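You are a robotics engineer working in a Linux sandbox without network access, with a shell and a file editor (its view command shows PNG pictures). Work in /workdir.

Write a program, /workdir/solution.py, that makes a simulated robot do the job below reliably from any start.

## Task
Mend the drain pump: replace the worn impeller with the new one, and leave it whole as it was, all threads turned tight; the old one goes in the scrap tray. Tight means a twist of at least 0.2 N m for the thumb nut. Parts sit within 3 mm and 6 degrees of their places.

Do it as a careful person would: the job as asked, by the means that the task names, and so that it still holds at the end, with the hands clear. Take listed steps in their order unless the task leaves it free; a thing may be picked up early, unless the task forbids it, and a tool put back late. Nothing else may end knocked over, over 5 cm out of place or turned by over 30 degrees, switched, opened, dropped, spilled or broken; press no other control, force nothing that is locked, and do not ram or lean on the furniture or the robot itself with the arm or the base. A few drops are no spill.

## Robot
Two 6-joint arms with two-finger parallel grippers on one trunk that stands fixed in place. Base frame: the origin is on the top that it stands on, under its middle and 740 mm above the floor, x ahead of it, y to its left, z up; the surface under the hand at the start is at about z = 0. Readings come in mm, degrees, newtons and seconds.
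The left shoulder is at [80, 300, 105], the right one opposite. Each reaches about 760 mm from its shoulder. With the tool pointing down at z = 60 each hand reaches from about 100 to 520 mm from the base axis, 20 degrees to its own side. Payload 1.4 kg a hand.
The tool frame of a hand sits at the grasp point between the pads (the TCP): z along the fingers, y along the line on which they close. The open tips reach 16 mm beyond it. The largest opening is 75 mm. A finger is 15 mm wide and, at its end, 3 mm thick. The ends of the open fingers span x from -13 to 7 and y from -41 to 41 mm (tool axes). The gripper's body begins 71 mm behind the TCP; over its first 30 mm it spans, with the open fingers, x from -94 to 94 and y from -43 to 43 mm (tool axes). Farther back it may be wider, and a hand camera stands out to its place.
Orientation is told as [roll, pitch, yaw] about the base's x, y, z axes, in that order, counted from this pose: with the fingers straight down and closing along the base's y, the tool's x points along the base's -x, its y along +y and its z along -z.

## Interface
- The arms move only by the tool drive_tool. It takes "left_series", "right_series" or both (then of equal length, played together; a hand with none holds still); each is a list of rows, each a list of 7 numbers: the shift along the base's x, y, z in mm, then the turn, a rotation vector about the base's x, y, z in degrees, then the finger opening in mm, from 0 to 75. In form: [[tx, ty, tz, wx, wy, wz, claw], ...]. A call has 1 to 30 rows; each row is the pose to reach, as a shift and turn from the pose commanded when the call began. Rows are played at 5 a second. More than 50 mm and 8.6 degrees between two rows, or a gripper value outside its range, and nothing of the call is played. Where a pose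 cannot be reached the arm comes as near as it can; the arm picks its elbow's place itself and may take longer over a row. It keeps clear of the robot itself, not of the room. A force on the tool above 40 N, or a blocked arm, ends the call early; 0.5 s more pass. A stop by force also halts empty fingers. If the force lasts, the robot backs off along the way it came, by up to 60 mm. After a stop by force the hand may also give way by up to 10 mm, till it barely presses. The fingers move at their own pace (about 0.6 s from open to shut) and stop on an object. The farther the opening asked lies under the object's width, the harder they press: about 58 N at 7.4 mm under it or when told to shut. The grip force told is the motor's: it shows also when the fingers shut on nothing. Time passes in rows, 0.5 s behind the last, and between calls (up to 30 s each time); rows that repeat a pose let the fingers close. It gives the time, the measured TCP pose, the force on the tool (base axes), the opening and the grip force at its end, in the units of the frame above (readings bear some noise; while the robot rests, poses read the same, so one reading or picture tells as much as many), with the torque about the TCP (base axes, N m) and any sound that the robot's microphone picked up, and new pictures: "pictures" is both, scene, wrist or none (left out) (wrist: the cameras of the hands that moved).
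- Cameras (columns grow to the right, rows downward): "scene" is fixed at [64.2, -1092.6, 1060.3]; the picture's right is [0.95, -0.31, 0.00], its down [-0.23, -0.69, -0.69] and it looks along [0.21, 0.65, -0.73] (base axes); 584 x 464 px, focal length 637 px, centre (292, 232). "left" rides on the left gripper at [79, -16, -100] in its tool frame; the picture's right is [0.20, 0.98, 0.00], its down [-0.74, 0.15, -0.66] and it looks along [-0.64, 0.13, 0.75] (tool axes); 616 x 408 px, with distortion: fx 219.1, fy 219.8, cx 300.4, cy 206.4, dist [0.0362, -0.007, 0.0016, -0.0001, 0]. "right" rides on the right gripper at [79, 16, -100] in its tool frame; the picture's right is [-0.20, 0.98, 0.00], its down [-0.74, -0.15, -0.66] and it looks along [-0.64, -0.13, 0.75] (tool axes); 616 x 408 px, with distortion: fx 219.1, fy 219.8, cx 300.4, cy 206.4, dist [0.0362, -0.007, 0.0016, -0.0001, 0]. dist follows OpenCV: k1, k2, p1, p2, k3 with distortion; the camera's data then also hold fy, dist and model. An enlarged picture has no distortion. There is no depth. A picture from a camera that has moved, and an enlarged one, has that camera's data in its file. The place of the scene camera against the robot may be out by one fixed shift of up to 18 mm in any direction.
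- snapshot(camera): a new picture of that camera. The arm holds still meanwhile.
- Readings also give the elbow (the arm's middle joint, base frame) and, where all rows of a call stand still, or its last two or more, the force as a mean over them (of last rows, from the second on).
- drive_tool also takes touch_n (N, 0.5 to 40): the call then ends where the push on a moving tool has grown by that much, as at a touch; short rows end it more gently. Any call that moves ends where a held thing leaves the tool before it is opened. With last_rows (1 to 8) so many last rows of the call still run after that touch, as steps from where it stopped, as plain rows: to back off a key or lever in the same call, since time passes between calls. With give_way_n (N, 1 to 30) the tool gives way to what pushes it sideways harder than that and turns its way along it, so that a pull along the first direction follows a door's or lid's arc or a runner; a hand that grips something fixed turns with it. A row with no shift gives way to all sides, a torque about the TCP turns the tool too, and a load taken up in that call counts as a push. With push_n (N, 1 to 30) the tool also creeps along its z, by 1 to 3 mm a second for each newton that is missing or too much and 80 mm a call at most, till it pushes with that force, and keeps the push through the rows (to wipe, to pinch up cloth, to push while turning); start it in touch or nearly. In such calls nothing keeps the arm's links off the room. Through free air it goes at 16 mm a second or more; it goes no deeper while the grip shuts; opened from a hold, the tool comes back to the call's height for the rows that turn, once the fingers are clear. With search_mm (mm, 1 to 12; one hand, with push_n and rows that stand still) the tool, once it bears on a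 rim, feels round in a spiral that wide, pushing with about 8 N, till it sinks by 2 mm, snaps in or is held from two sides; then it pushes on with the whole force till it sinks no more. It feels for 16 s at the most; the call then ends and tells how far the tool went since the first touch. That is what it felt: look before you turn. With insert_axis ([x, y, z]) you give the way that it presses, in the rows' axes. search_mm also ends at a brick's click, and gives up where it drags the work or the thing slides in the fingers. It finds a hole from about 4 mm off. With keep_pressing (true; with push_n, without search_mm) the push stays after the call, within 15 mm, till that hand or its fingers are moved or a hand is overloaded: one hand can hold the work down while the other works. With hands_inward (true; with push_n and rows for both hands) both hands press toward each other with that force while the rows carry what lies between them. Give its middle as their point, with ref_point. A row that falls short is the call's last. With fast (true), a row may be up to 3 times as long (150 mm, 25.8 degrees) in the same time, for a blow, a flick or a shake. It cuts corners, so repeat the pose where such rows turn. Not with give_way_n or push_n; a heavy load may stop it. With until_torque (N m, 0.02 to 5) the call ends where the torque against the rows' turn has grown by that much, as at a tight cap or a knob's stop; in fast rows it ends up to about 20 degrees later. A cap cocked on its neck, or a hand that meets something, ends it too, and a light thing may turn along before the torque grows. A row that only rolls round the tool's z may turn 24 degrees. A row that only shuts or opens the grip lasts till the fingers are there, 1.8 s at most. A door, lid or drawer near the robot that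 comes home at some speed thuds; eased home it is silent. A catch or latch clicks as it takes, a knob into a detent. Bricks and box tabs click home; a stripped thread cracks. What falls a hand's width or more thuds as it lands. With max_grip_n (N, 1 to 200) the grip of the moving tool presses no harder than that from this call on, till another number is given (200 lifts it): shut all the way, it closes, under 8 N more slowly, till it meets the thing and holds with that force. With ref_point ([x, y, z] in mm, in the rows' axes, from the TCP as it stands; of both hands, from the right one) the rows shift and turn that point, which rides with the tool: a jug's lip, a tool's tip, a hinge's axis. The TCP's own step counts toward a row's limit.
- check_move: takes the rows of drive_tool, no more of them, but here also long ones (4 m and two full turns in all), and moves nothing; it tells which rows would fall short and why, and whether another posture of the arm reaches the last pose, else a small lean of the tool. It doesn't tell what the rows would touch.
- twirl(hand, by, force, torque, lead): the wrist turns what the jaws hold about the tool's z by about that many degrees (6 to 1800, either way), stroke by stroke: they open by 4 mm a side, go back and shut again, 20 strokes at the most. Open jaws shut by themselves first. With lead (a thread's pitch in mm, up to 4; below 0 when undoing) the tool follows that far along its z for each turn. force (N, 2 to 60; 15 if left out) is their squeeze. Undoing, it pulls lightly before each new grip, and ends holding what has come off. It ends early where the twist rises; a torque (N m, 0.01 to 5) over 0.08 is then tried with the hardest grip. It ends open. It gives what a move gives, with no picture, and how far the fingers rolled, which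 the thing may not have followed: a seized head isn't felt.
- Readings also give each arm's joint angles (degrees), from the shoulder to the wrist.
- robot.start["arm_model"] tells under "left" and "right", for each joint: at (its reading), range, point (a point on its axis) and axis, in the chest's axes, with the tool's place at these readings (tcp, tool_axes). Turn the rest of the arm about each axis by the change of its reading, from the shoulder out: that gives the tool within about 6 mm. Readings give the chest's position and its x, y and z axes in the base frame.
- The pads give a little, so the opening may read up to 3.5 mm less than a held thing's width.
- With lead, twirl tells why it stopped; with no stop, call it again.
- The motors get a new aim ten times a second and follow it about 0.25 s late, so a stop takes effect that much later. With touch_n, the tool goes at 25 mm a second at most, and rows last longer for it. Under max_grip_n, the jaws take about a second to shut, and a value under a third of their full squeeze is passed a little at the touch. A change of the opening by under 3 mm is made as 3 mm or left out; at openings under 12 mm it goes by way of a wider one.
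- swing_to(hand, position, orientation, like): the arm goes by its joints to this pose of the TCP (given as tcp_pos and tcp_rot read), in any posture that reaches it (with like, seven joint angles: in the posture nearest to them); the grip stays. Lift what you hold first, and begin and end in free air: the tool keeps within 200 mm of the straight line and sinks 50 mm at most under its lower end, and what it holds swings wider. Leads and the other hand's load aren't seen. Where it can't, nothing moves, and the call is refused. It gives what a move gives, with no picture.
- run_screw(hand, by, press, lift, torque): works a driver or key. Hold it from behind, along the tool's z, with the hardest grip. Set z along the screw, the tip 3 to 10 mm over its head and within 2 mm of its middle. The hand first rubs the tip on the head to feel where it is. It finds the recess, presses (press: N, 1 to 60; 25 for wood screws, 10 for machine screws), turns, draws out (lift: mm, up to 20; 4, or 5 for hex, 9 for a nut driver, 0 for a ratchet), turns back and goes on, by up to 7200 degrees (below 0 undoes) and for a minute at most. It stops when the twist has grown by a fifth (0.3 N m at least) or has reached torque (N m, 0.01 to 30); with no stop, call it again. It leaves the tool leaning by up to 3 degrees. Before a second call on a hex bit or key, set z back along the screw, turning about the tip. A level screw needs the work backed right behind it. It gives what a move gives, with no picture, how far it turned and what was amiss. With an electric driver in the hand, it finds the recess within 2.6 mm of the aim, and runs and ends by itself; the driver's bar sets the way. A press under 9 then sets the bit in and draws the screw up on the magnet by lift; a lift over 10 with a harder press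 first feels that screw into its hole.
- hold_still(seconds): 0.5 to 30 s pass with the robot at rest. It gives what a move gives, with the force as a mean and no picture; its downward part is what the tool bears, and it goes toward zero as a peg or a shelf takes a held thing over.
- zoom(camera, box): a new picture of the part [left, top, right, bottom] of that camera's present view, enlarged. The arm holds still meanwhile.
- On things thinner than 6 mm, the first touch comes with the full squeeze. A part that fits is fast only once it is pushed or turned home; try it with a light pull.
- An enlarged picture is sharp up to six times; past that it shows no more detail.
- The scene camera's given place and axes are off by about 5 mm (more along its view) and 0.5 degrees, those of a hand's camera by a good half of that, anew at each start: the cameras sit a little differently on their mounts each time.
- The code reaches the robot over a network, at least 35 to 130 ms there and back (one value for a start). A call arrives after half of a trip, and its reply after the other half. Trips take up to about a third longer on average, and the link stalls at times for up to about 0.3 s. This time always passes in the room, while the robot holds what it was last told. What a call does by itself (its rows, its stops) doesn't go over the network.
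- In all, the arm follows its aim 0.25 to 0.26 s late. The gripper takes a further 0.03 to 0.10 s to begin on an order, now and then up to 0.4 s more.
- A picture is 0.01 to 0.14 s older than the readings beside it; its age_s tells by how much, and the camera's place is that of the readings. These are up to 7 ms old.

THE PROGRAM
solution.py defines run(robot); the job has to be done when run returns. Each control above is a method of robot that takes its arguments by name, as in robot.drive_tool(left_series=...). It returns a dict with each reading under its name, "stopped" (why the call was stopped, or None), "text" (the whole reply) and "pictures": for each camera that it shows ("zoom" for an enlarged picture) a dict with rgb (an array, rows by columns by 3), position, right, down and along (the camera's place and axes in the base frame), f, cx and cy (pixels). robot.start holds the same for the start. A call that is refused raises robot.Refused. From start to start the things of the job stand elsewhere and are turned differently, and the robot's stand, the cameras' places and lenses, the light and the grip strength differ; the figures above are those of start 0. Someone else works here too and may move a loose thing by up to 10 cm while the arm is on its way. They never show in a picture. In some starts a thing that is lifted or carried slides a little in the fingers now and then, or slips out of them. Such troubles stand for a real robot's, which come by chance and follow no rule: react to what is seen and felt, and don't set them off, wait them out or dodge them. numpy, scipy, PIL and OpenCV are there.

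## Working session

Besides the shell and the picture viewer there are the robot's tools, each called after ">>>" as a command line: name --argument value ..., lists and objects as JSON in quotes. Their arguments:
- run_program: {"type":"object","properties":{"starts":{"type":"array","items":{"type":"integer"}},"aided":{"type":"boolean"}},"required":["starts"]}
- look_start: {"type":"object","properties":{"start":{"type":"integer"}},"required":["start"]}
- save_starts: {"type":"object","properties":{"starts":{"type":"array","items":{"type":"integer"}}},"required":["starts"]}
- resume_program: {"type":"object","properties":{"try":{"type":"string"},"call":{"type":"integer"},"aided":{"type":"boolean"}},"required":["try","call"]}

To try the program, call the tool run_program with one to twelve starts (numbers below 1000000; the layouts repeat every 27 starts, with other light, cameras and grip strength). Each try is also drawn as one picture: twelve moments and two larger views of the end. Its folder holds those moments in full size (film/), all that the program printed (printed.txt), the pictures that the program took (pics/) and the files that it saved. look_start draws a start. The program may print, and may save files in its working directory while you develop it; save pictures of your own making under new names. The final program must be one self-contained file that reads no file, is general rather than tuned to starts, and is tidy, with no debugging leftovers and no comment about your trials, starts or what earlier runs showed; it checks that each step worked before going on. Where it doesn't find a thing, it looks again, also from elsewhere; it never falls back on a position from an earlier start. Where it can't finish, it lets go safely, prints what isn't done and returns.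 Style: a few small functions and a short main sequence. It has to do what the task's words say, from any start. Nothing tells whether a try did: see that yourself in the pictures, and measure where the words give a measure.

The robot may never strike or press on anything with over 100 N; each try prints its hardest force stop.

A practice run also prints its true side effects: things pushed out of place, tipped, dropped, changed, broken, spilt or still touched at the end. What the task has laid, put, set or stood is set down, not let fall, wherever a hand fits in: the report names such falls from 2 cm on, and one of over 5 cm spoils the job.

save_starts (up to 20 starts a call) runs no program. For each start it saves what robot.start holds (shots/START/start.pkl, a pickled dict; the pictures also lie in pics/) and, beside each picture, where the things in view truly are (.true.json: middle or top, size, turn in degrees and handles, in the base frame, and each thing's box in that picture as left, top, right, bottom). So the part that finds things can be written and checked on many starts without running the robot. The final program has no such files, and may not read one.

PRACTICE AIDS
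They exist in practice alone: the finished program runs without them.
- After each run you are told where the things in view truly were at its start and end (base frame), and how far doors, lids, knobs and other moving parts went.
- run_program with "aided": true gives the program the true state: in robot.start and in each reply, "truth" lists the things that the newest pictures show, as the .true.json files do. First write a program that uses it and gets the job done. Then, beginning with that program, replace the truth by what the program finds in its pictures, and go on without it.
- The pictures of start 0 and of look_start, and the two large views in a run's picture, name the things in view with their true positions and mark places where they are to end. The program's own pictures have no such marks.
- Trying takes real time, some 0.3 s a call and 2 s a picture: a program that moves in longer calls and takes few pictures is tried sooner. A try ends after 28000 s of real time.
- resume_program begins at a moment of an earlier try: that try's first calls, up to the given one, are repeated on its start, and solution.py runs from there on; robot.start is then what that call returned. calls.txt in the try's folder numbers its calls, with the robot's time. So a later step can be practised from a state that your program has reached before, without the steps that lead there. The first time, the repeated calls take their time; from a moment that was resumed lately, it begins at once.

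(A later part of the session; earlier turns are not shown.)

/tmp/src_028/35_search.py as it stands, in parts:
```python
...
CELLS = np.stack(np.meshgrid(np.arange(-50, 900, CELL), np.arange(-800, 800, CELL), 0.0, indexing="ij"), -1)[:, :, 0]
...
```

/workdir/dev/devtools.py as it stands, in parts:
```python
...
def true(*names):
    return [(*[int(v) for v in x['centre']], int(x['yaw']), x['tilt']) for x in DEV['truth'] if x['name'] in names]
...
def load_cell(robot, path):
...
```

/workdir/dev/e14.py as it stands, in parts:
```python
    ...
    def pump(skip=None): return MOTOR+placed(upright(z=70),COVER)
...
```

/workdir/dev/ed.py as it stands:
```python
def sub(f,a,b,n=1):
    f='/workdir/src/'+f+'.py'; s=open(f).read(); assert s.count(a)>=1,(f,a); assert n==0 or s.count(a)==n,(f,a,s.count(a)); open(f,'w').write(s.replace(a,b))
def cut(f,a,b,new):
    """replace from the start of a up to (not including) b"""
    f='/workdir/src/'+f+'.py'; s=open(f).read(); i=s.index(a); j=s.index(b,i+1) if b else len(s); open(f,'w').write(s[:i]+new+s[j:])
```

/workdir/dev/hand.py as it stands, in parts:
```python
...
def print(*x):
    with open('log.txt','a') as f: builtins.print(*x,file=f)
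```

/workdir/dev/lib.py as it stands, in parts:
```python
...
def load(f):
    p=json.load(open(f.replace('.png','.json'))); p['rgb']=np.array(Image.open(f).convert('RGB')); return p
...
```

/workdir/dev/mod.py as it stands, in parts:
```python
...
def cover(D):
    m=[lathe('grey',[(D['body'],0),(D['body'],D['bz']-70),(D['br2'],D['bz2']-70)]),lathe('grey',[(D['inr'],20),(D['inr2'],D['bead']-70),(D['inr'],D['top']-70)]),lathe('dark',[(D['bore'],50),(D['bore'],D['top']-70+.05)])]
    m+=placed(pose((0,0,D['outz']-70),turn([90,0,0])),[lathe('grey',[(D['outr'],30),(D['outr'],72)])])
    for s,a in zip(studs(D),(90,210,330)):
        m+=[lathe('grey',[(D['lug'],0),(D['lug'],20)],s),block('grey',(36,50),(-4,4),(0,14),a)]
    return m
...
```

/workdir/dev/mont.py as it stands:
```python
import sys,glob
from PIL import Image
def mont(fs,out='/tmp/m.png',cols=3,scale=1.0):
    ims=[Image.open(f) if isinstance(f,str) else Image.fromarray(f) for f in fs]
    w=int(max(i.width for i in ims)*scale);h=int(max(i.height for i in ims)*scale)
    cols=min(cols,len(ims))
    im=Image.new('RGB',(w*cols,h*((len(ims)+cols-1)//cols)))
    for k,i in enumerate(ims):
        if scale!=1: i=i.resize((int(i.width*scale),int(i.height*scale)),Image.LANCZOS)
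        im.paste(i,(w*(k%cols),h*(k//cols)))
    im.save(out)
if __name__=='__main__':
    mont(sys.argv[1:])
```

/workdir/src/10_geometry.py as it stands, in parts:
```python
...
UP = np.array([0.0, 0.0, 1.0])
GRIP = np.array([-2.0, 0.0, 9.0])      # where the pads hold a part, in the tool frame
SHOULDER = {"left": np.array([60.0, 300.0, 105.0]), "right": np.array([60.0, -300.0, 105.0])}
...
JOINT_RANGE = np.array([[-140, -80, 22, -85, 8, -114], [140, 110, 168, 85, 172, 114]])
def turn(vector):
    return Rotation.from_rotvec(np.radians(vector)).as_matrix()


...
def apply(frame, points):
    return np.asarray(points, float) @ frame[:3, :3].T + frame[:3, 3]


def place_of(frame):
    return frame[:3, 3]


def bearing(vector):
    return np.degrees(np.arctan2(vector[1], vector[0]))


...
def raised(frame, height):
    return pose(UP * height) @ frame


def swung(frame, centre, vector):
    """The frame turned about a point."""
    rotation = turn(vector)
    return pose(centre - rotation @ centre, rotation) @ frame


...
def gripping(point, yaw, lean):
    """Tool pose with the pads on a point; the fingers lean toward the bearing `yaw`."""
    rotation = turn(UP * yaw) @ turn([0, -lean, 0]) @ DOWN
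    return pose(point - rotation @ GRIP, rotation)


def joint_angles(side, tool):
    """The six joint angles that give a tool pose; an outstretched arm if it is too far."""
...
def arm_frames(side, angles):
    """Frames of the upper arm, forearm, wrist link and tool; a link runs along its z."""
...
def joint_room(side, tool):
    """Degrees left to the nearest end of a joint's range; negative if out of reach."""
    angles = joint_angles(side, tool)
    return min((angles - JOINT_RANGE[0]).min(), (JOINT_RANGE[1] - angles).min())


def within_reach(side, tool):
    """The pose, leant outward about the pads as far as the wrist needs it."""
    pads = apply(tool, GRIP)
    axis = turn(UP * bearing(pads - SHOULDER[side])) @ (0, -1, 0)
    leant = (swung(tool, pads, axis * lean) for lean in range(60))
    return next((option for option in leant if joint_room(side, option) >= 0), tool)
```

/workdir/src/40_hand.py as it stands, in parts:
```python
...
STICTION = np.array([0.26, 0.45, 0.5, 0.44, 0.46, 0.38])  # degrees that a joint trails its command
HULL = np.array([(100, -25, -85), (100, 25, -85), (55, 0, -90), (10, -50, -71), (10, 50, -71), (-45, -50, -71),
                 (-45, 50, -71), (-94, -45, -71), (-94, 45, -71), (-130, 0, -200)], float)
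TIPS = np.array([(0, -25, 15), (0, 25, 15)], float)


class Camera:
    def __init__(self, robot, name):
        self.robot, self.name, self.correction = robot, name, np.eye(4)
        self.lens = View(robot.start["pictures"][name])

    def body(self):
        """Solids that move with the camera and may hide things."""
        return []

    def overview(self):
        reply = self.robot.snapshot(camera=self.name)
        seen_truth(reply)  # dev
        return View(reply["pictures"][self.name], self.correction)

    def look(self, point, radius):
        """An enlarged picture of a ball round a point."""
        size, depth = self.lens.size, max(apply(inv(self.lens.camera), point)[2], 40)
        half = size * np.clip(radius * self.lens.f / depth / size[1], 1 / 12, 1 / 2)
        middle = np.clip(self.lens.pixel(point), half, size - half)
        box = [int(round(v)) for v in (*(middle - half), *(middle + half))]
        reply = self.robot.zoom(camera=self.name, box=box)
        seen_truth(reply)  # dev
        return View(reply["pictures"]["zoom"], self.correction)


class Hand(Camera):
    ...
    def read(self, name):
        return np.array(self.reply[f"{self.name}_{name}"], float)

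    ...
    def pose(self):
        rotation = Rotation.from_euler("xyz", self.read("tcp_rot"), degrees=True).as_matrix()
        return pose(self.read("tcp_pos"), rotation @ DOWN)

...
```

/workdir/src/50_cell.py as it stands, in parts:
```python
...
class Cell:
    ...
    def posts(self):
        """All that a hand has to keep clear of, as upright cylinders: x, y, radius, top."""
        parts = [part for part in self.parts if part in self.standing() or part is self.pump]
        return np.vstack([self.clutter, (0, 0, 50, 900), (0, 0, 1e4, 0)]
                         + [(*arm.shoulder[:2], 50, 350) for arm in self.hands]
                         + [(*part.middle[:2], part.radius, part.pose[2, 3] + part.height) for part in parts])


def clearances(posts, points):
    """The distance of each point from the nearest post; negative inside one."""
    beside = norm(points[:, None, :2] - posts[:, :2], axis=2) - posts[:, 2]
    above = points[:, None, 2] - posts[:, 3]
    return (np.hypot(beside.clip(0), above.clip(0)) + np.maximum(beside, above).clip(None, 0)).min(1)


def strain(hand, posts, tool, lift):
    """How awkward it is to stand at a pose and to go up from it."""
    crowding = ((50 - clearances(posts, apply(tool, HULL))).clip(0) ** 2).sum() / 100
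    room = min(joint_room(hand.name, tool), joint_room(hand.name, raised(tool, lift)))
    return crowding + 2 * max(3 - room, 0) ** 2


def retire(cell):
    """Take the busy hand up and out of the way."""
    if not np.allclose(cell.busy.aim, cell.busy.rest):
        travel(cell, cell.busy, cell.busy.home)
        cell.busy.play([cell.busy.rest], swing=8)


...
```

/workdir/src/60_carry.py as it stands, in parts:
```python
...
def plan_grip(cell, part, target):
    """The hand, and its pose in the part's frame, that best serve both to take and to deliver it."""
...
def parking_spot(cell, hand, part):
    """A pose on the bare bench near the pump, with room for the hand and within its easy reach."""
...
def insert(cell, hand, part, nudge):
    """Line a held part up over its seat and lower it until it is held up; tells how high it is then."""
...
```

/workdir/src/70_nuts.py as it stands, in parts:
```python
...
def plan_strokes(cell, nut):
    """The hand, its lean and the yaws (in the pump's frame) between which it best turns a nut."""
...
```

```bash
cd /workdir && sed -n '205,216p;255,266p;300,322p' runs/031_start32/log.txt | cut -c1-200; echo; sed -n '601,626p' runs/031_start24/log.txt | cut -c1-200; sed -n '150,172p' runs/031_start13/log.txt | cut -c1-200
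```

```text
    . 131 209.8 r 3 [ 362.9 -467.5   22.7] lag [0.4 0.2 1.4] F [ 0.1 -1.7  1.4] T [-5  8  0] gap 41.8 0.1  
   see 46 thumb nut 0.92 [ 360.2 -482.1   13.2] [ 89.3  53.5 169.9] (358, -471, 13, 172, 90)
    . 133 211.3 r 1 [ 362.5 -467.    20.9] lag [ 0.   0.7 -0.4] F [-2.2  0.2  0.7] T [ 1 -6  0] gap 25.2 54.3  
    . 134 212.5 r 3 [ 361.2 -466.4   27.5] lag [-1.3  1.3 -2. ] F [-4.1  3.2 -2. ] T [-4 -4 -4] gap 25.2 54.5  
  lift 6.6
 travel right level 90 [ 358.9 -469.9   61.5] [-28.8  25.9  85.2  69.   90.4  -8.6]
  !! 135 214.2 r 18 [ 360.8 -464.8   97.9] lag [ 3.8  4.4 27.4] F [0.1 0.1 0.5] T [0 0 2] gap 19.9 0.2  stopped in row 4 (right hand): the held thing left the tool; the commanded pose is now the measu
TROUBLE the right arm stopped (stopped in row 4 (right hand): the held thing left the tool; the commanded pose is now the measured one)
    . 136 214.9 r 1 [ 358.9 -464.    95. ] lag [-1.9  0.8 -2.9] F [ 3.5 -2.5  2.2] T [ 8 -1 -9] gap 45.1 0.1  
    . 137 216.3 r 4 [ 358.1 -464.1  139.1] lag [-2.6  0.6 -3.8] F [-0.8 -0.2 -1.2] T [-7 -2 -5] gap 45.1 0.0  
    . 138 217.0 r 0 [ 359.2 -464.2  138.7] lag [-1.5  0.5 -4.2] F [ 0.   0.2 -1.4] T [2 2 1] gap 45.1 0.0 sync 
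   candidate [ 370. -435.    0.] 0.76
  miss [ 0.8  0.2 -3.2] 0.99 [ 0.1  0.3  3.9 -1.8  3.1 -1.5]
    . 168 256.4 r 7 [ 349.3 -460.5   37.1] lag [-0.6 -0.7  2.9] F [ 1.5 -2.   6.7] T [ 81 -26  19] gap 41.8 0.0  
   see 55 thumb nut 0.88 [ 346.9 -478.9   12.9] [ 90.9  50.1 171.8] (345, -468, 13, 173, 90)
  miss [ 0.5  0.7 -3. ] 0.32 [ 2.1  3.2  5.7 -4.4  1.1  3. ]
    . 170 257.6 r 3 [ 350.  -460.1   34.3] lag [ 0.1 -0.3 18.1] F [-4.  -5.  16.3] T [197 -95  56] gap 41.8 0.1  
   see 56 thumb nut 0.89 [ 347.  -479.    12.1] [ 90.6  50.  171.6] (345, -468, 13, 173, 90)
  !! 172 259.3 r 1 [ 348.4 -460.5   37.2] lag [-1.5 -0.7 21. ] F [-0.9 -1.   0. ] T [-3  5  5] gap 20.6 0.2  stopped in row 1 (right hand): the held thing left the tool; the commanded pose is now the 
TROUBLE the right arm stopped (stopped in row 1 (right hand): the held thing left the tool; the commanded pose is now the measured one)
    . 173 260.1 r 1 [ 349.7 -460.1   36.3] lag [ 1.3  0.4 -0.9] F [ 1.4 -2.2  7.1] T [ 95 -34  20] gap 44.6 0.1  
    . 174 261.4 r 4 [ 349.9 -457.1   74.7] lag [ 1.5  3.4 -7.5] F [-2.  -1.1 -2.3] T [-1  1  1] gap 44.6 0.2  
    . 175 262.2 r 0 [ 348.  -458.3   76. ] lag [-0.4  2.2 -6.2] F [ 1.9  0.7 -2.3] T [-2 -5 -2] gap 44.6 0.1 sync 
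STEP drop thumb nut call 175 546
 tumble 23.44 right 89.74 17.74 [-31.7  -3.4 137.9  10.1  96.7  -9.3]
 travel right level 90 [ 349.4 -462.7   58.1] [-31.7  -8.2 130.8  21.9  96.7  -9.3]
    . 202 292.6 r 13 [ 343.5 -460.7   62.4] lag [ 0.6 -0.4 -1.8] F [-2.4  1.9  0.3] T [ 2  2 -4] gap 41.5 0.1  
   see 63 thumb nut 0.89 [ 362.2 -468.5   13.4] [  89.8   50.7 -110.3] (351, -464, 13, -109, 90)
  miss [  0.3  -1.  -27.9] 0.16 [ 0.3  1.9 -2.6  3.8  0.7  0.2]
    . 204 294.7 r 7 [ 344.1 -461.1   33.1] lag [ 0.3  0.6 -1.4] F [ 1.1 -1.7  1.2] T [-6  7 -2] gap 41.5 0.0  
   see 64 thumb nut 0.91 [ 361.4 -466.7   14.2] [  90.2   50.7 -109.7] (351, -464, 13, -109, 90)
  miss [-1.1  1.1  2.3] 0.76 [-0.7 -1.  -1.2  2.4  1.4 -0.7]
    . 206 296.8 r 7 [ 343.1 -460.3   35.4] lag [ 0.2 -0.3  0.1] F [ 1.1 -2.5  2. ] T [1 8 6] gap 41.5 0.1  
   see 65 thumb nut 0.89 [ 361.7 -466.7   14. ] [  90.4   50.8 -109.9] (351, -464, 13, -109, 90)
  miss [ 0.3  0.3 -0.3] 0.55 [-0.3 -2.   0.3  0.9  0.4  0.9]
    . 208 298.1 r 3 [ 343.5 -459.1   20.3] lag [0.6 0.9 0.4] F [ 0.3 -0.6  3.1] T [-2 10  2] gap 41.5 0.0  
   see 66 thumb nut 0.86 [ 361.8 -467.3   13.6] [  89.6   51.  -111.5] (351, -464, 13, -109, 90)
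    . 210 299.3 r 1 [ 343.3 -458.5   19.4] lag [ 0.4  1.5 -0.5] F [-1.3 -0.1  2.1] T [-1  3  2] gap 24.5 44.7  
    . 211 300.3 r 2 [ 340.1 -456.8   22.8] lag [-2.8  3.2 -5.1] F [-1.5 -0.2 -4.2] T [-7 -1  2] gap 24.5 45.5  
  lift 3.4
 travel right level 90 [ 351.8 -464.7   63.7] [-48.2  38.5  79.3  85.3 117.7  45.1]
    . 212 305.9 r 24 [ 351.1 -470.    72.2] lag [ 0.2 -1.8 -0.1] F [-5.5  5.6 -1.4] T [ -1 -10   2] gap 24.5 44.7  
   see 67 thumb nut 0.52 [ 351.5 -471.2   41.8] [  9.4  13.6 115.6] (350, -468, 58, -146, 20)
TROUBLE the thumb nut is not where it should be
GAVE UP the thumb nut is not where it should be
    . 214 307.6 r 4 [ 347.  -467.7  113.2] lag [-2.8 -0.1 -4.1] F [-2.9  3.8 -4.1] T [-10  -1   2] gap 24.5 44.6  
    . 215 308.3 r 0 [ 348.5 -467.6  113.6] lag [-1.3 -0.  -3.7] F [-2.8  3.1 -1.9] T [-4 -3 -1] gap 24.5 45.1 sync 

 tumble 23.77 left 91.42 19.42 [-21.9   3.  131.6   9.5  90.4  -0.5]
 travel left level 90 [396.9 165.4  58.4] [-21.9  -1.6 124.9  20.7  90.4  -0.5]
  !! 392 589.4 l 13 [392.5 168.9  65.6] lag [2.  1.  1.1] F [0.7 0.9 3.2] T [ 8 10 -1] gap 41.7 0.1  stops so far: 1, the hardest at 42 N
   see 129 thumb nut 0.78 [411.  157.2  15.3] [-91.1 -30.1  69.6] (399, 165, 13, 68, 90)
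  miss [  0.2  -4.8 -29.4] 0.89 [-3.1 -0.   1.3 -1.7  1.8 -1. ]
  !! 394 591.5 l 7 [393.1 165.4  36.6] lag [0.3 1.3 0.3] F [-0.3 -0.5  2.8] T [-3  8  1] gap 41.7 0.0  stops so far: 1, the hardest at 42 N
   see 130 thumb nut 0.71 [410.7 160.1  15.7] [-91.4 -25.1  70.3] (399, 165, 13, 68, 90)
  miss [-0.7  1.5  0. ] 5.27 [-4.1 -0.6  3.2 -4.7  1.3 -2.3]
  !! 396 594.0 l 8 [391.6 167.6  36. ] lag [-0.9  0.2 -0.6] F [ 1.2 -0.5  1.2] T [-1  9 -4] gap 41.7 0.1  stops so far: 1, the hardest at 42 N
   see 131 thumb nut 0.77 [409.9 162.   15.9] [-91.2 -20.1  71.4] (400, 167, 13, 68, 90)
  miss [0.1 1.4 0.8] 5.06 [-4.5  0.1  1.7 -4.4  2.6 -3.3]
  !! 398 596.5 l 8 [392.5 169.1  37.4] lag [ 0.7 -0.3  0.7] F [-2.   0.   2.3] T [-3  7  4] gap 41.7 0.0  stops so far: 1, the hardest at 42 N
   see 132 thumb nut 0.71 [410.7 162.   14.9] [-91.  -20.2  71.5] (400, 167, 13, 68, 90)
  miss [ 0.1  0.3 -1.6] 0.1 [-4.2 -0.7  4.  -6.2  1.8 -2.4]
  !! 400 598.0 l 3 [391.4 169.4  23.3] lag [-0.4  0.   3.2] F [-2.8  1.1  6. ] T [14  6 11] gap 41.7 0.1  stops so far: 1, the hardest at 42 N
   see 133 thumb nut 0.74 [409.1 162.5  15.9] [-91.  -25.2  72.3] (400, 167, 13, 68, 90)
  !! 402 599.7 l 1 [392.7 169.7  22.5] lag [0.9 0.3 2.4] F [-1.7 -0.1  3.5] T [9 6 5] gap 24.6 58.2  stops so far: 1, the hardest at 42 N
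  !! 403 600.8 l 3 [389.  170.1  23.7] lag [-2.8  0.7 -4.7] F [-0.6  0.1 -3.8] T [-7 -4 -1] gap 24.6 58.1  stops so far: 1, the hardest at 42 N
  lift 1.2
 travel left level 90 [400.3 166.4  61.6] [ -1.3  34.8  85.2  74.4  57.1 -60.6]
  !! 404 606.2 l 23 [402.6 170.7  68.2] lag [ 1.1  0.9 -1.9] F [3.9 0.5 1.5] T [12  4 -5] gap 24.6 58.5  stops so far: 1, the hardest at 42 N
   see 134 thumb nut 0.53 [403.6 168.9  43.3] [-17.4  -9.  121.1] (402, 167, 56, -172, 21)
TROUBLE the thumb nut is not where it should be
  !! 406 607.9 l 4 [400.9 170.9 109. ] lag [-0.6  1.1 -6.1] F [-0.7  0.1 -2.6] T [ 3 -9  0] gap 24.6 58.2  stops so far: 1, the hardest at 42 N
  !! 407 608.6 l 0 [400.8 171.  108.6] lag [-0.7  1.2 -6.5] F [ 2.8 -0.4 -0.4] T [4 0 3] gap 24.6 57.8 sync stops so far: 1, the hardest at 42 N
STEP drop thumb nut call 407 1051
   see 34 thumb nut 0.87 [ 274.1 -140.1   25.8] [-179.8    0.1   -1. ] (278, -147, 9, -53, 180)
  miss [ 0.7 -1.1  1.6] 0.74 [-2.8  0.6 -0.9 -2.   2.6 -1.4]
    . 93 166.2 r 2 [ 272.2 -143.9   23.5] lag [-0.3  0.8  2.9] F [-1.5 -2.2  8.5] T [-15  -9  -6] gap 40.3 0.1  
   see 35 thumb nut 0.89 [ 275.  -141.9   25.4] [-179.9    0.2   -1.1] (278, -147, 9, -53, 180)
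    . 95 167.4 r 1 [ 272.9 -142.5   23.6] lag [0.4 2.2 3. ] F [-0.6 -2.4  3.3] T [-9  0  3] gap 25.1 31.9  
    . 96 168.5 r 2 [ 270.2 -143.9   26.4] lag [-2.3  0.8 -1.4] F [ 0.1  0.6 -4.6] T [ 2 -7  0] gap 25.1 31.9  
  lift 2.8
 travel right level 110 [ 276.5 -130.3   59.4] [ 19.9  32.   91.1  84.5 111.6  33.7]
    . 97 174.4 r 26 [ 282.3 -132.1   66.9] lag [ 2.6 -0.5 -1.1] F [-5.7 -1.7 -1.7] T [ 9 -3 -2] gap 25.1 31.7  
   see 36 thumb nut 0.81 [ 284.2 -132.2   64.9] [114.6  22.  -99.9] (281, -134, 63, -120, 113)
  covered 0 11 52
  !! 100 176.8 r 7 [ 282.1 -133.2   36.9] lag [2.6 0.5 1.5] F [ 0.5 -0.6  2.2] T [-1  3  7] gap 25.1 31.6  the right forearm leant on something, up to 13 N
  !! 101 177.6 r 1 [ 281.3 -132.5   33.2] lag [1.8 1.2 0.8] F [-1.9 -0.3  2. ] T [-7  1  4] gap 25.1 31.5  the right forearm leant on something, up to 6 N
  !! 102 178.4 r 1 [ 281.2 -132.5   31.1] lag [1.7 1.2 1.7] F [-0.6  0.7  2.5] T [-1  6  7] gap 25.1 32.2  the right forearm leant on something, up to 7 N
  !! 103 179.3 r 1 [ 281.3 -132.5   28.6] lag [1.8 1.2 2.2] F [-0.6 -0.2  2.6] T [-5  4  6] gap 25.1 31.3  the right forearm leant on something, up to 7 N
    . 104 180.1 r 1 [ 281.8 -131.1   26.3] lag [2.3 2.6 2.9] F [ 0.8 -0.2  3.3] T [-2  2  4] gap 25.1 31.2  
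  !! 105 180.9 r 1 [ 282.  -131.    22.8] lag [2.5 2.7 2.4] F [-0.4  0.   3. ] T [-5  0  9] gap 25.1 31.8  the right forearm leant on something, up to 10 N
  !! 106 181.8 r 1 [ 281.7 -131.6   18.7] lag [2.2 2.1 1.3] F [-1.   0.5  3. ] T [-2  9  1] gap 25.1 31.8  the right forearm leant on something, up to 7 N
  !! 107 182.6 r 1 [ 281.5 -131.3   17.3] lag [2.  2.4 2.9] F [1.3 0.3 3.5] T [-8 -9  6] gap 25.1 31.5  the right forearm leant on something, up to 5 N
  !! 108 183.4 r 1 [ 280.  -130.7   16.9] lag [0.5 3.  5.5] F [ 0.5 -0.1  5.1] T [-5 -7  7] gap 25.1 31.5  the right forearm leant on something, up to 5 N
    . 109 184.3 r 1 [ 280.  -130.8   16.6] lag [0.5 2.9 8.2] F [1.  0.5 6.2] T [-1 -9  9] gap 25.1 31.3  
    . 110 185.1 r 1 [ 280.1 -131.3   17.7] lag [0.6 2.4 4.6] F [-1.7 -0.8  0.4] T [1 3 3] gap 25.1 31.7  
    . 111 186.1 r 1 [ 279.9 -131.1   17.6] lag [0.4 2.6 4.5] F [-3.4 -1.   0.7] T [2 3 0] gap 41.0 0.0  
```

```bash
cd /workdir && cat > /tmp/t1.py <<'E'
exec(open('dev/lib.py').read())
import matplotlib; matplotlib.use('Agg'); import matplotlib.pyplot as plt
cell=load_cell(None,'runs/031_start13/cell0088.pkl')
ang=np.array([19.9,32.,91.1,84.5,111.6,33.7])
tool=raised(arm_frames('right',ang)[-1],-35)
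fr=arm_frames('right',joint_angles('right',tool))
pts=np.array([place_of(fr[1]),apply(fr[1],UP*126),apply(fr[1],UP*200),place_of(fr[2]),apply(fr[2],UP*74)])
print(pts, clearances(cell.posts(),pts)); print(apply(tool,HULL), clearances(cell.posts(),apply(tool,HULL)))
for x in json.load(open(glob.glob('shots/13/pics/*scene.true.json')[0])): print(x) if 'leaf' in str(x) else 0
plt.figure(figsize=(9,9)); c=cell.clutter; plt.scatter(c[:,0],c[:,1],c=c[:,3],s=20); plt.colorbar(); plt.plot(pts[:,0],pts[:,1],'r.-'); plt.axis('equal'); plt.xlim(0,800); plt.ylim(-600,300); plt.savefig('/tmp/m.png',dpi=80)
E
python3 /tmp/t1.py; ls shots/13 shots/13/pics
```

```text
shots/13:
pics
start.pkl

shots/13/pics:
000_left.json
000_left.png
000_left.true.json
000_right.json
000_right.png
000_right.true.json
000_scene.json
000_scene.png
000_scene.true.jsonTraceback (most recent call last):
  File "/tmp/t1.py", line 2, in <module>
    import matplotlib; matplotlib.use('Agg'); import matplotlib.pyplot as plt
    ^^^^^^^^^^^^^^^^^
ModuleNotFoundError: No module named 'matplotlib'
```

```bash
cd /workdir && cat >> dev/lib.py <<'E'
def draw_map(cell, dots=(), path='/tmp/m.png'):
    """top view: x up, y left, 0.7 px/mm"""
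    im=np.full((680,1120,3),255,np.uint8); P=lambda p:(int(560-p[1]*.7),int(640-p[0]*.7))
    for p in CELLS[cell.bare]: cv2.circle(im,P(p),2,(200,215,235),-1)
    for c in cell.clutter: cv2.circle(im,P(c),4,(int(c[3]*.94),0,int(255-c[3]*.94)),-1)
    for c in cell.posts()[len(cell.clutter):]:
        if c[2]<1000: cv2.circle(im,P(c),int(c[2]*.7),(0,0,0),1)
    for d in dots: cv2.circle(im,P(d),3,(0,160,0),-1)
    Image.fromarray(im).save(path)
E
cat > /tmp/t1.py <<'E'
exec(open('dev/lib.py').read())
cell=load_cell(None,'runs/031_start13/cell0088.pkl')
ang=np.array([19.9,32.,91.1,84.5,111.6,33.7])
tool=raised(arm_frames('right',ang)[-1],-35)
fr=arm_frames('right',joint_angles('right',tool))
pts=np.array([place_of(fr[1]),apply(fr[1],UP*126),apply(fr[1],UP*200),place_of(fr[2]),apply(fr[2],UP*74)])
print(pts, clearances(cell.posts(),pts)); print(clearances(cell.posts(),apply(tool,HULL)))
d=json.load(open(glob.glob('shots/13/pics/*scene.true.json')[0]))
print([x for x in (d if isinstance(d,list) else list(d.values())[0]) if 'leaf' in str(x)])
draw_map(cell,pts)
E
python3 /tmp/t1.py
```

```text
[[ 221.2 -241.7  321.4]
 [ 327.6 -203.1  266. ]
 [ 390.1 -180.5  233.4]
 [ 434.2 -164.6  210.4]
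 [ 401.9 -176.2  144.9]] [121.4 150.2 102.4  75.7  58.4]
[115.7  78.  102.9  81.1  81.6  59.3  66.5  24.6  38.7  -8.4]Traceback (most recent call last):
  File "/tmp/t1.py", line 9, in <module>
    print([x for x in (d if isinstance(d,list) else list(d.values())[0]) if 'leaf' in str(x)])
                       ^^^^^^^^^^^^^^^^^^^^^^^^^^^^^^^^^^^^^^^^^^^^^^^^
TypeError: 'float' object is not iterable
```

View /tmp/m.png

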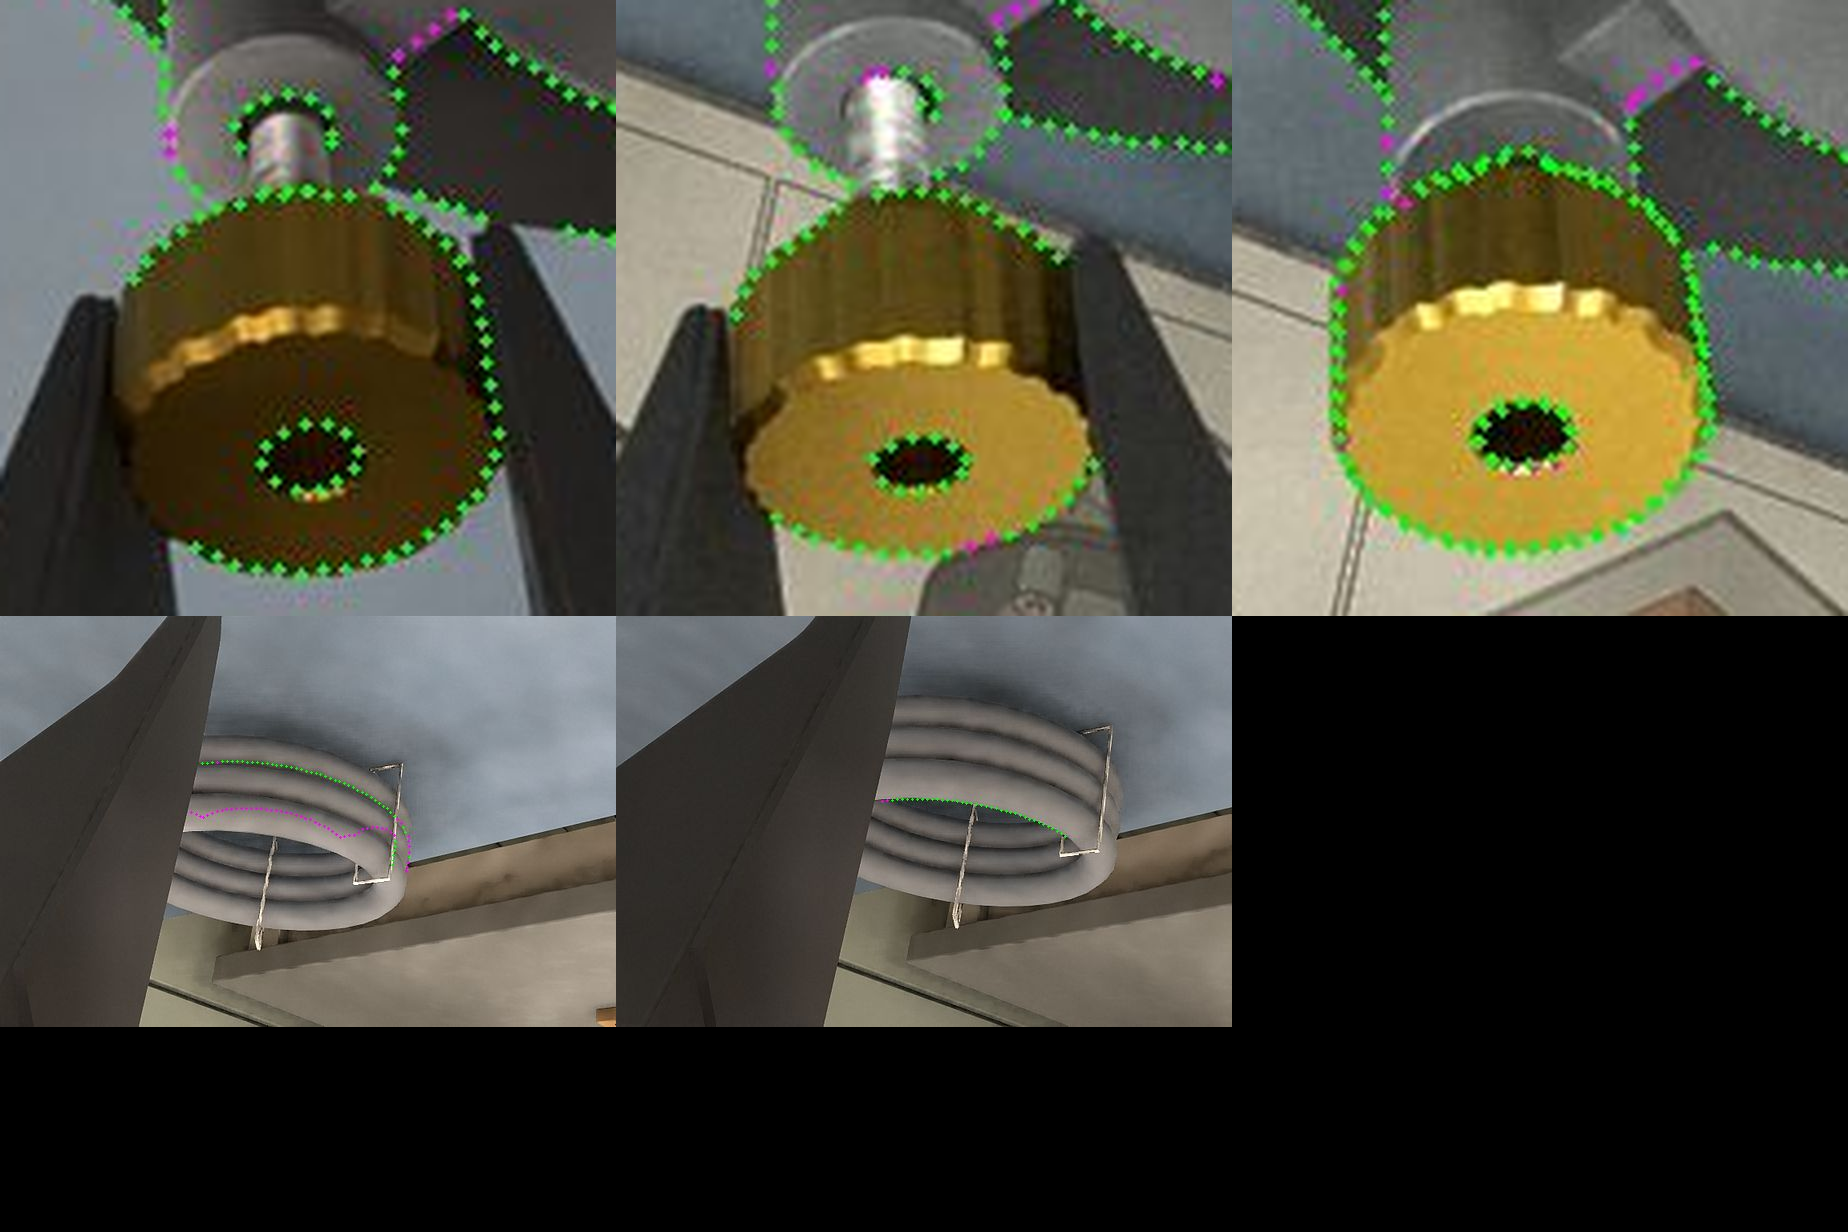

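View /workdir/shots/13/pics/000_scene.png

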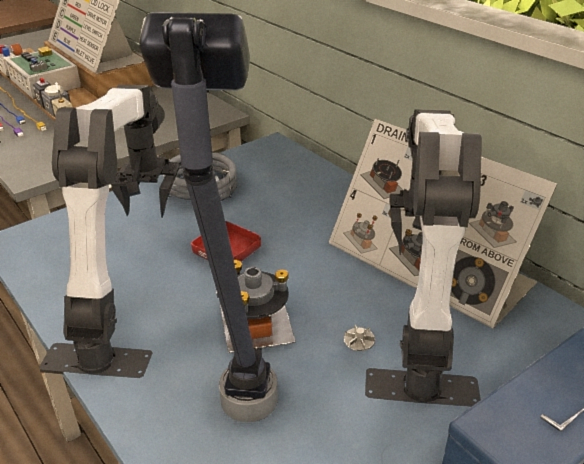

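```bash
cd /workdir && cat > /tmp/p.py <<'E'
import sys; sys.path.insert(0,'dev')
from ed import *
cut('10_geometry','def within_reach',None,'''def within_reach(side, tool):
    """The pose, leant outward about the pads as far as the wrist needs it, and kept off the joints' ends."""
    pads = apply(tool, GRIP)
    axis = turn(UP * bearing(pads - SHOULDER[side])) @ (0, -1, 0)
    for lean in range(60):
        leant = swung(tool, pads, axis * lean)
        if joint_room(side, leant) >= 0:
            return leant
    return arm_frames(side, joint_angles(side, tool).clip(*JOINT_RANGE))[-1]


''')
cut('40_hand','HULL = ','class Camera','''HULL = np.array([(100, -25, -85), (100, 25, -85), (55, 0, -90), (10, -50, -71), (10, 50, -71), (-45, -50, -71),
                 (-45, 50, -71), (-94, -45, -71), (-94, 45, -71), (-130, 0, -200),
                 (7, -38, -45), (7, 38, -45), (-48, -25, -45), (-48, 25, -45)], float)
WRIST_HULL = np.array([(-40, -35, 0), (-40, 35, 0)], float)
TIPS = np.array([(0, -25, 15), (0, 25, 15)], float)


''')
cut('50_cell','def strain','def retire','''def strain(hand, posts, tool, lift):
    """How awkward it is to stand at a pose and to go up from it."""
    wrist = arm_frames(hand.name, joint_angles(hand.name, tool))[2]
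    gaps = clearances(posts, np.vstack([apply(tool, HULL), apply(wrist, WRIST_HULL)]))
    crowding = ((50 - gaps).clip(0) ** 2).sum() / 100 + (10 - gaps.min()).clip(0) ** 2
    room = min(joint_room(hand.name, tool), joint_room(hand.name, raised(tool, lift)))
    return crowding + 2 * max(3 - room, 0) ** 2


''')
E
python3 /tmp/p.py && cat > /tmp/t2.py <<'E'
exec(open('dev/lib.py').read())
for run in sorted(glob.glob('runs/030_*')):
    fs=sorted(glob.glob(run+'/cell*.pkl'))
    if len(fs)<2: continue
    cell=load_cell(None,fs[1]); print(run)
    for n in cell.nuts: plan_strokes(cell,n)
    plan_grip(cell,cell.cover,parking_spot(cell,cell.busy,cell.cover))
for run in sorted(glob.glob('runs/031_*')):
    fs=sorted(glob.glob(run+'/cell*.pkl'))
    cell=load_cell(None,fs[1]); print(run)
    for n in cell.nuts: plan_strokes(cell,n)
    plan_grip(cell,cell.cover,parking_spot(cell,cell.busy,cell.cover))
for f in ['runs/031_start24/cell0232.pkl','runs/031_start24/cell0099.pkl','runs/031_start2/cell0103.pkl']:
    cell=load_cell(None,f); n=[n for n in cell.nuts if n.carrier is None][0]
    print(f, norm((n.middle-cell.pump.middle)[:2]))
    try:
        h,g=plan_grip(cell,n,cell.pump.pose@n.seat); t=n.pose@g; print(joint_angles(h.name,t), clearances(cell.posts(),apply(t,HULL)))
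    except Trouble as t: print(t)
E
python3 /tmp/t2.py; grep -h ' strokes\| plan cover' runs/030_*/log.txt | head -40
```

```text
runs/030_start0
 strokes [32, 'right', 10, 2, 202]
 strokes [40, 'right', 10, 22, 222]
 strokes [105, 'right', 10, -9, 51]
 plan cover 3.31 right
runs/030_start19
 strokes [55, 'right', 10, 65, 185]
 strokes [39, 'right', 10, 100, 260]
 strokes [31, 'right', 10, 80, 280]
 plan cover 5.85 right
runs/030_start5
 strokes [67, 'right', 20, 53, 153]
 strokes [40, 'right', 10, 32, 192]
 strokes [35, 'right', 10, 8, 188]
 plan cover 9.55 right
runs/031_start13
 strokes [35, 'right', 10, 125, 325]
 strokes [35, 'left', 10, 20, 200]
 strokes [60, 'left', 20, 10, 130]
 plan cover 11.18 right
runs/031_start2
 strokes [31, 'right', 10, -27, 173]
 strokes [38, 'right', 10, -21, 179]
 strokes [33, 'right', 10, -43, 157]
 plan cover 4.14 right
runs/031_start24
 strokes [36, 'right', 10, 126, 306]
 strokes [36, 'left', 10, 34, 214]
 strokes [31, 'left', 10, 9, 209]
 plan cover 169.53 right
runs/031_start32
 strokes [68, 'right', 20, 53, 153]
 strokes [38, 'right', 10, 32, 192]
 strokes [35, 'right', 10, 8, 188]
 plan cover 9.65 right
runs/031_start24/cell0232.pkl 83.70356219241116
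 plan thumb nut 102.59 right
[ 40.9   1.5 130.2  23.8 114.8 -42. ] [ 35.2  35.5  64.8  58.5  74.7  31.9  34.1   9.2   9.7 138.2  50.4  53.6   6.6   8.1]
runs/031_start24/cell0099.pkl 92.97338515876467
 plan thumb nut 71.81 right
[ 40.6  -1.5 134.   18.7 109.  -29.9] [ 34.7  35.   64.2  57.   74.1  51.1  29.6  19.8   8.8 139.1  44.   53.6  22.9   9.3]
runs/031_start2/cell0103.pkl 58.19675768830207
 plan thumb nut 764.81 left
the thumb nut is not where it should be
 plan cover 1.73
 strokes [26, 'right', 10, 2, 202]
 strokes [38, 'right', 10, 21, 221]
 strokes [71, 'right', 10, -11, 189]
 plan cover 1.18
 plan cover 1.2
 strokes [26, 'right', 10, 2, 202]
 strokes [38, 'right', 10, 22, 222]
 plan cover 443.68
 plan cover 0.46
 strokes [48, 'right', 10, 65, 175]
 strokes [31, 'right', 10, 95, 265]
 strokes [26, 'right', 10, 85, 285]
 plan cover 2.16
 plan cover 2.13
 plan cover 0.45
 strokes [50, 'right', 10, 68, 178]
 strokes [29, 'right', 10, 92, 272]
 strokes [26, 'right', 10, 85, 285]
 plan cover 1.44
 strokes [58, 'right', 20, 53, 153]
 strokes [33, 'right', 10, 34, 194]
 strokes [29, 'right', 10, 6, 186]
 plan cover 6.86
 plan cover 8.36
 strokes [50, 'right', 20, 43, 163]
 strokes [32, 'right', 10, 23, 203]
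 strokes [27, 'right', 10, -3, 197]
```

```bash
cd /workdir && cat > /tmp/t2.py <<'E'
exec(open('dev/lib.py').read())
np.set_printoptions(precision=0)
def gaps(cell,hand,tool):
    wrist = arm_frames(hand.name, joint_angles(hand.name, tool))[2]
    return clearances(cell.posts(), np.vstack([apply(tool, HULL), apply(wrist, WRIST_HULL)]))
cell=load_cell(None,sorted(glob.glob('runs/030_start0/cell*.pkl'))[1]); nut=cell.nuts[2]; hand=cell.hands[1]
print(nut.middle)
for yaw in range(-20,200,20):
    t=cell.pump.pose @ gripping(apply(nut.seat, UP * nut.grip), yaw, 10); print(yaw,gaps(cell,hand,t),joint_angles('right',t))
cell=load_cell(None,sorted(glob.glob('runs/031_start24/cell*.pkl'))[1])
spot=parking_spot(cell,cell.busy,cell.cover); print(place_of(spot))
h,g=plan_grip(cell,cell.cover,spot)
for f in (cell.cover.pose,spot): print(gaps(cell,h,f@g),joint_angles(h.name,f@g))
draw_map(cell,[place_of(spot)])
E
python3 /tmp/t2.py
```

```text
[ 221. -311.  103.]
-20 [ 56.  56.  69.  58.  58.  55.  70.  57.  99. 104.  33.  33.  49.  47. 156. 156.] [ -8. -24. 125.  82.  80. 108.]
0 [ 58.  56.  69.  59.  58.  64.  68.  87.  93. 133.  33.  33.  50.  44. 155. 155.] [ -8. -25. 126.  79.  80.  88.]
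20 [ 65.  57.  69.  57.  58.  79.  67. 104.  86. 159.  35.  33.  50.  42. 155. 155.] [ -8. -25. 126.  76.  81.  68.]
40 [ 53.  63.  69.  57.  58.  79.  67. 100.  79. 179.  38.  33.  48.  42. 154. 154.] [ -7. -25. 126.  73.  82.  48.]
60 [ 13.  62.  56.  67.  58.  77.  67.  93.  76. 193.  40.  33.  45.  42. 154. 154.] [ -6. -25. 126.  70.  85.  29.]
80 [ -8.  21.  41.  70.  58.  74.  67.  86.  76. 201.  42.  33.  43.  42. 154. 154.] [ -5. -25. 126.  69.  88.  11.]
100 [ 15.  -7.  40.  70.  58.  71.  67.  80.  76. 201.  41.  33.  42.  42. 153. 153.] [ -3. -25. 126.  69.  91.  -8.]
120 [ 55.   8.  53.  68.  58.  68.  68.  76.  76. 195.  39.  33.  42.  42. 154. 154.] [ -2. -25. 126.  70.  94. -26.]
140 [ 96.  47.  76.  64.  58.  67.  68.  76.  76. 182.  36.  34.  42.  42. 154. 154.] [ -1. -25. 126.  72.  97. -45.]
160 [115.  88.  89.  61.  56.  67.  68.  76.  76. 162.  33.  36.  42.  42. 154. 154.] [ -0. -25. 126.  75.  99. -65.]
180 [108. 115.  87.  58.  64.  67.  66.  76.  76. 138.  33.  39.  42.  43. 155. 155.] [ -0. -25. 126.  78. 100. -84.]
[ 225. -165.    0.]
 plan cover 169.53 right
[ 73.  73.  68.  62.  61.  77.  77.  91.  91. 225.  38.  37.  53.  53. 245. 221.] [58. 27. 71. 77. 74. 73.]
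[ 88.  51. 101. 100.  98.  80. 111.  83. 102. 150.  89.  89. 102. 106. 211. 181.] [  36.   -7.  128.   67.  106. -115.]
```

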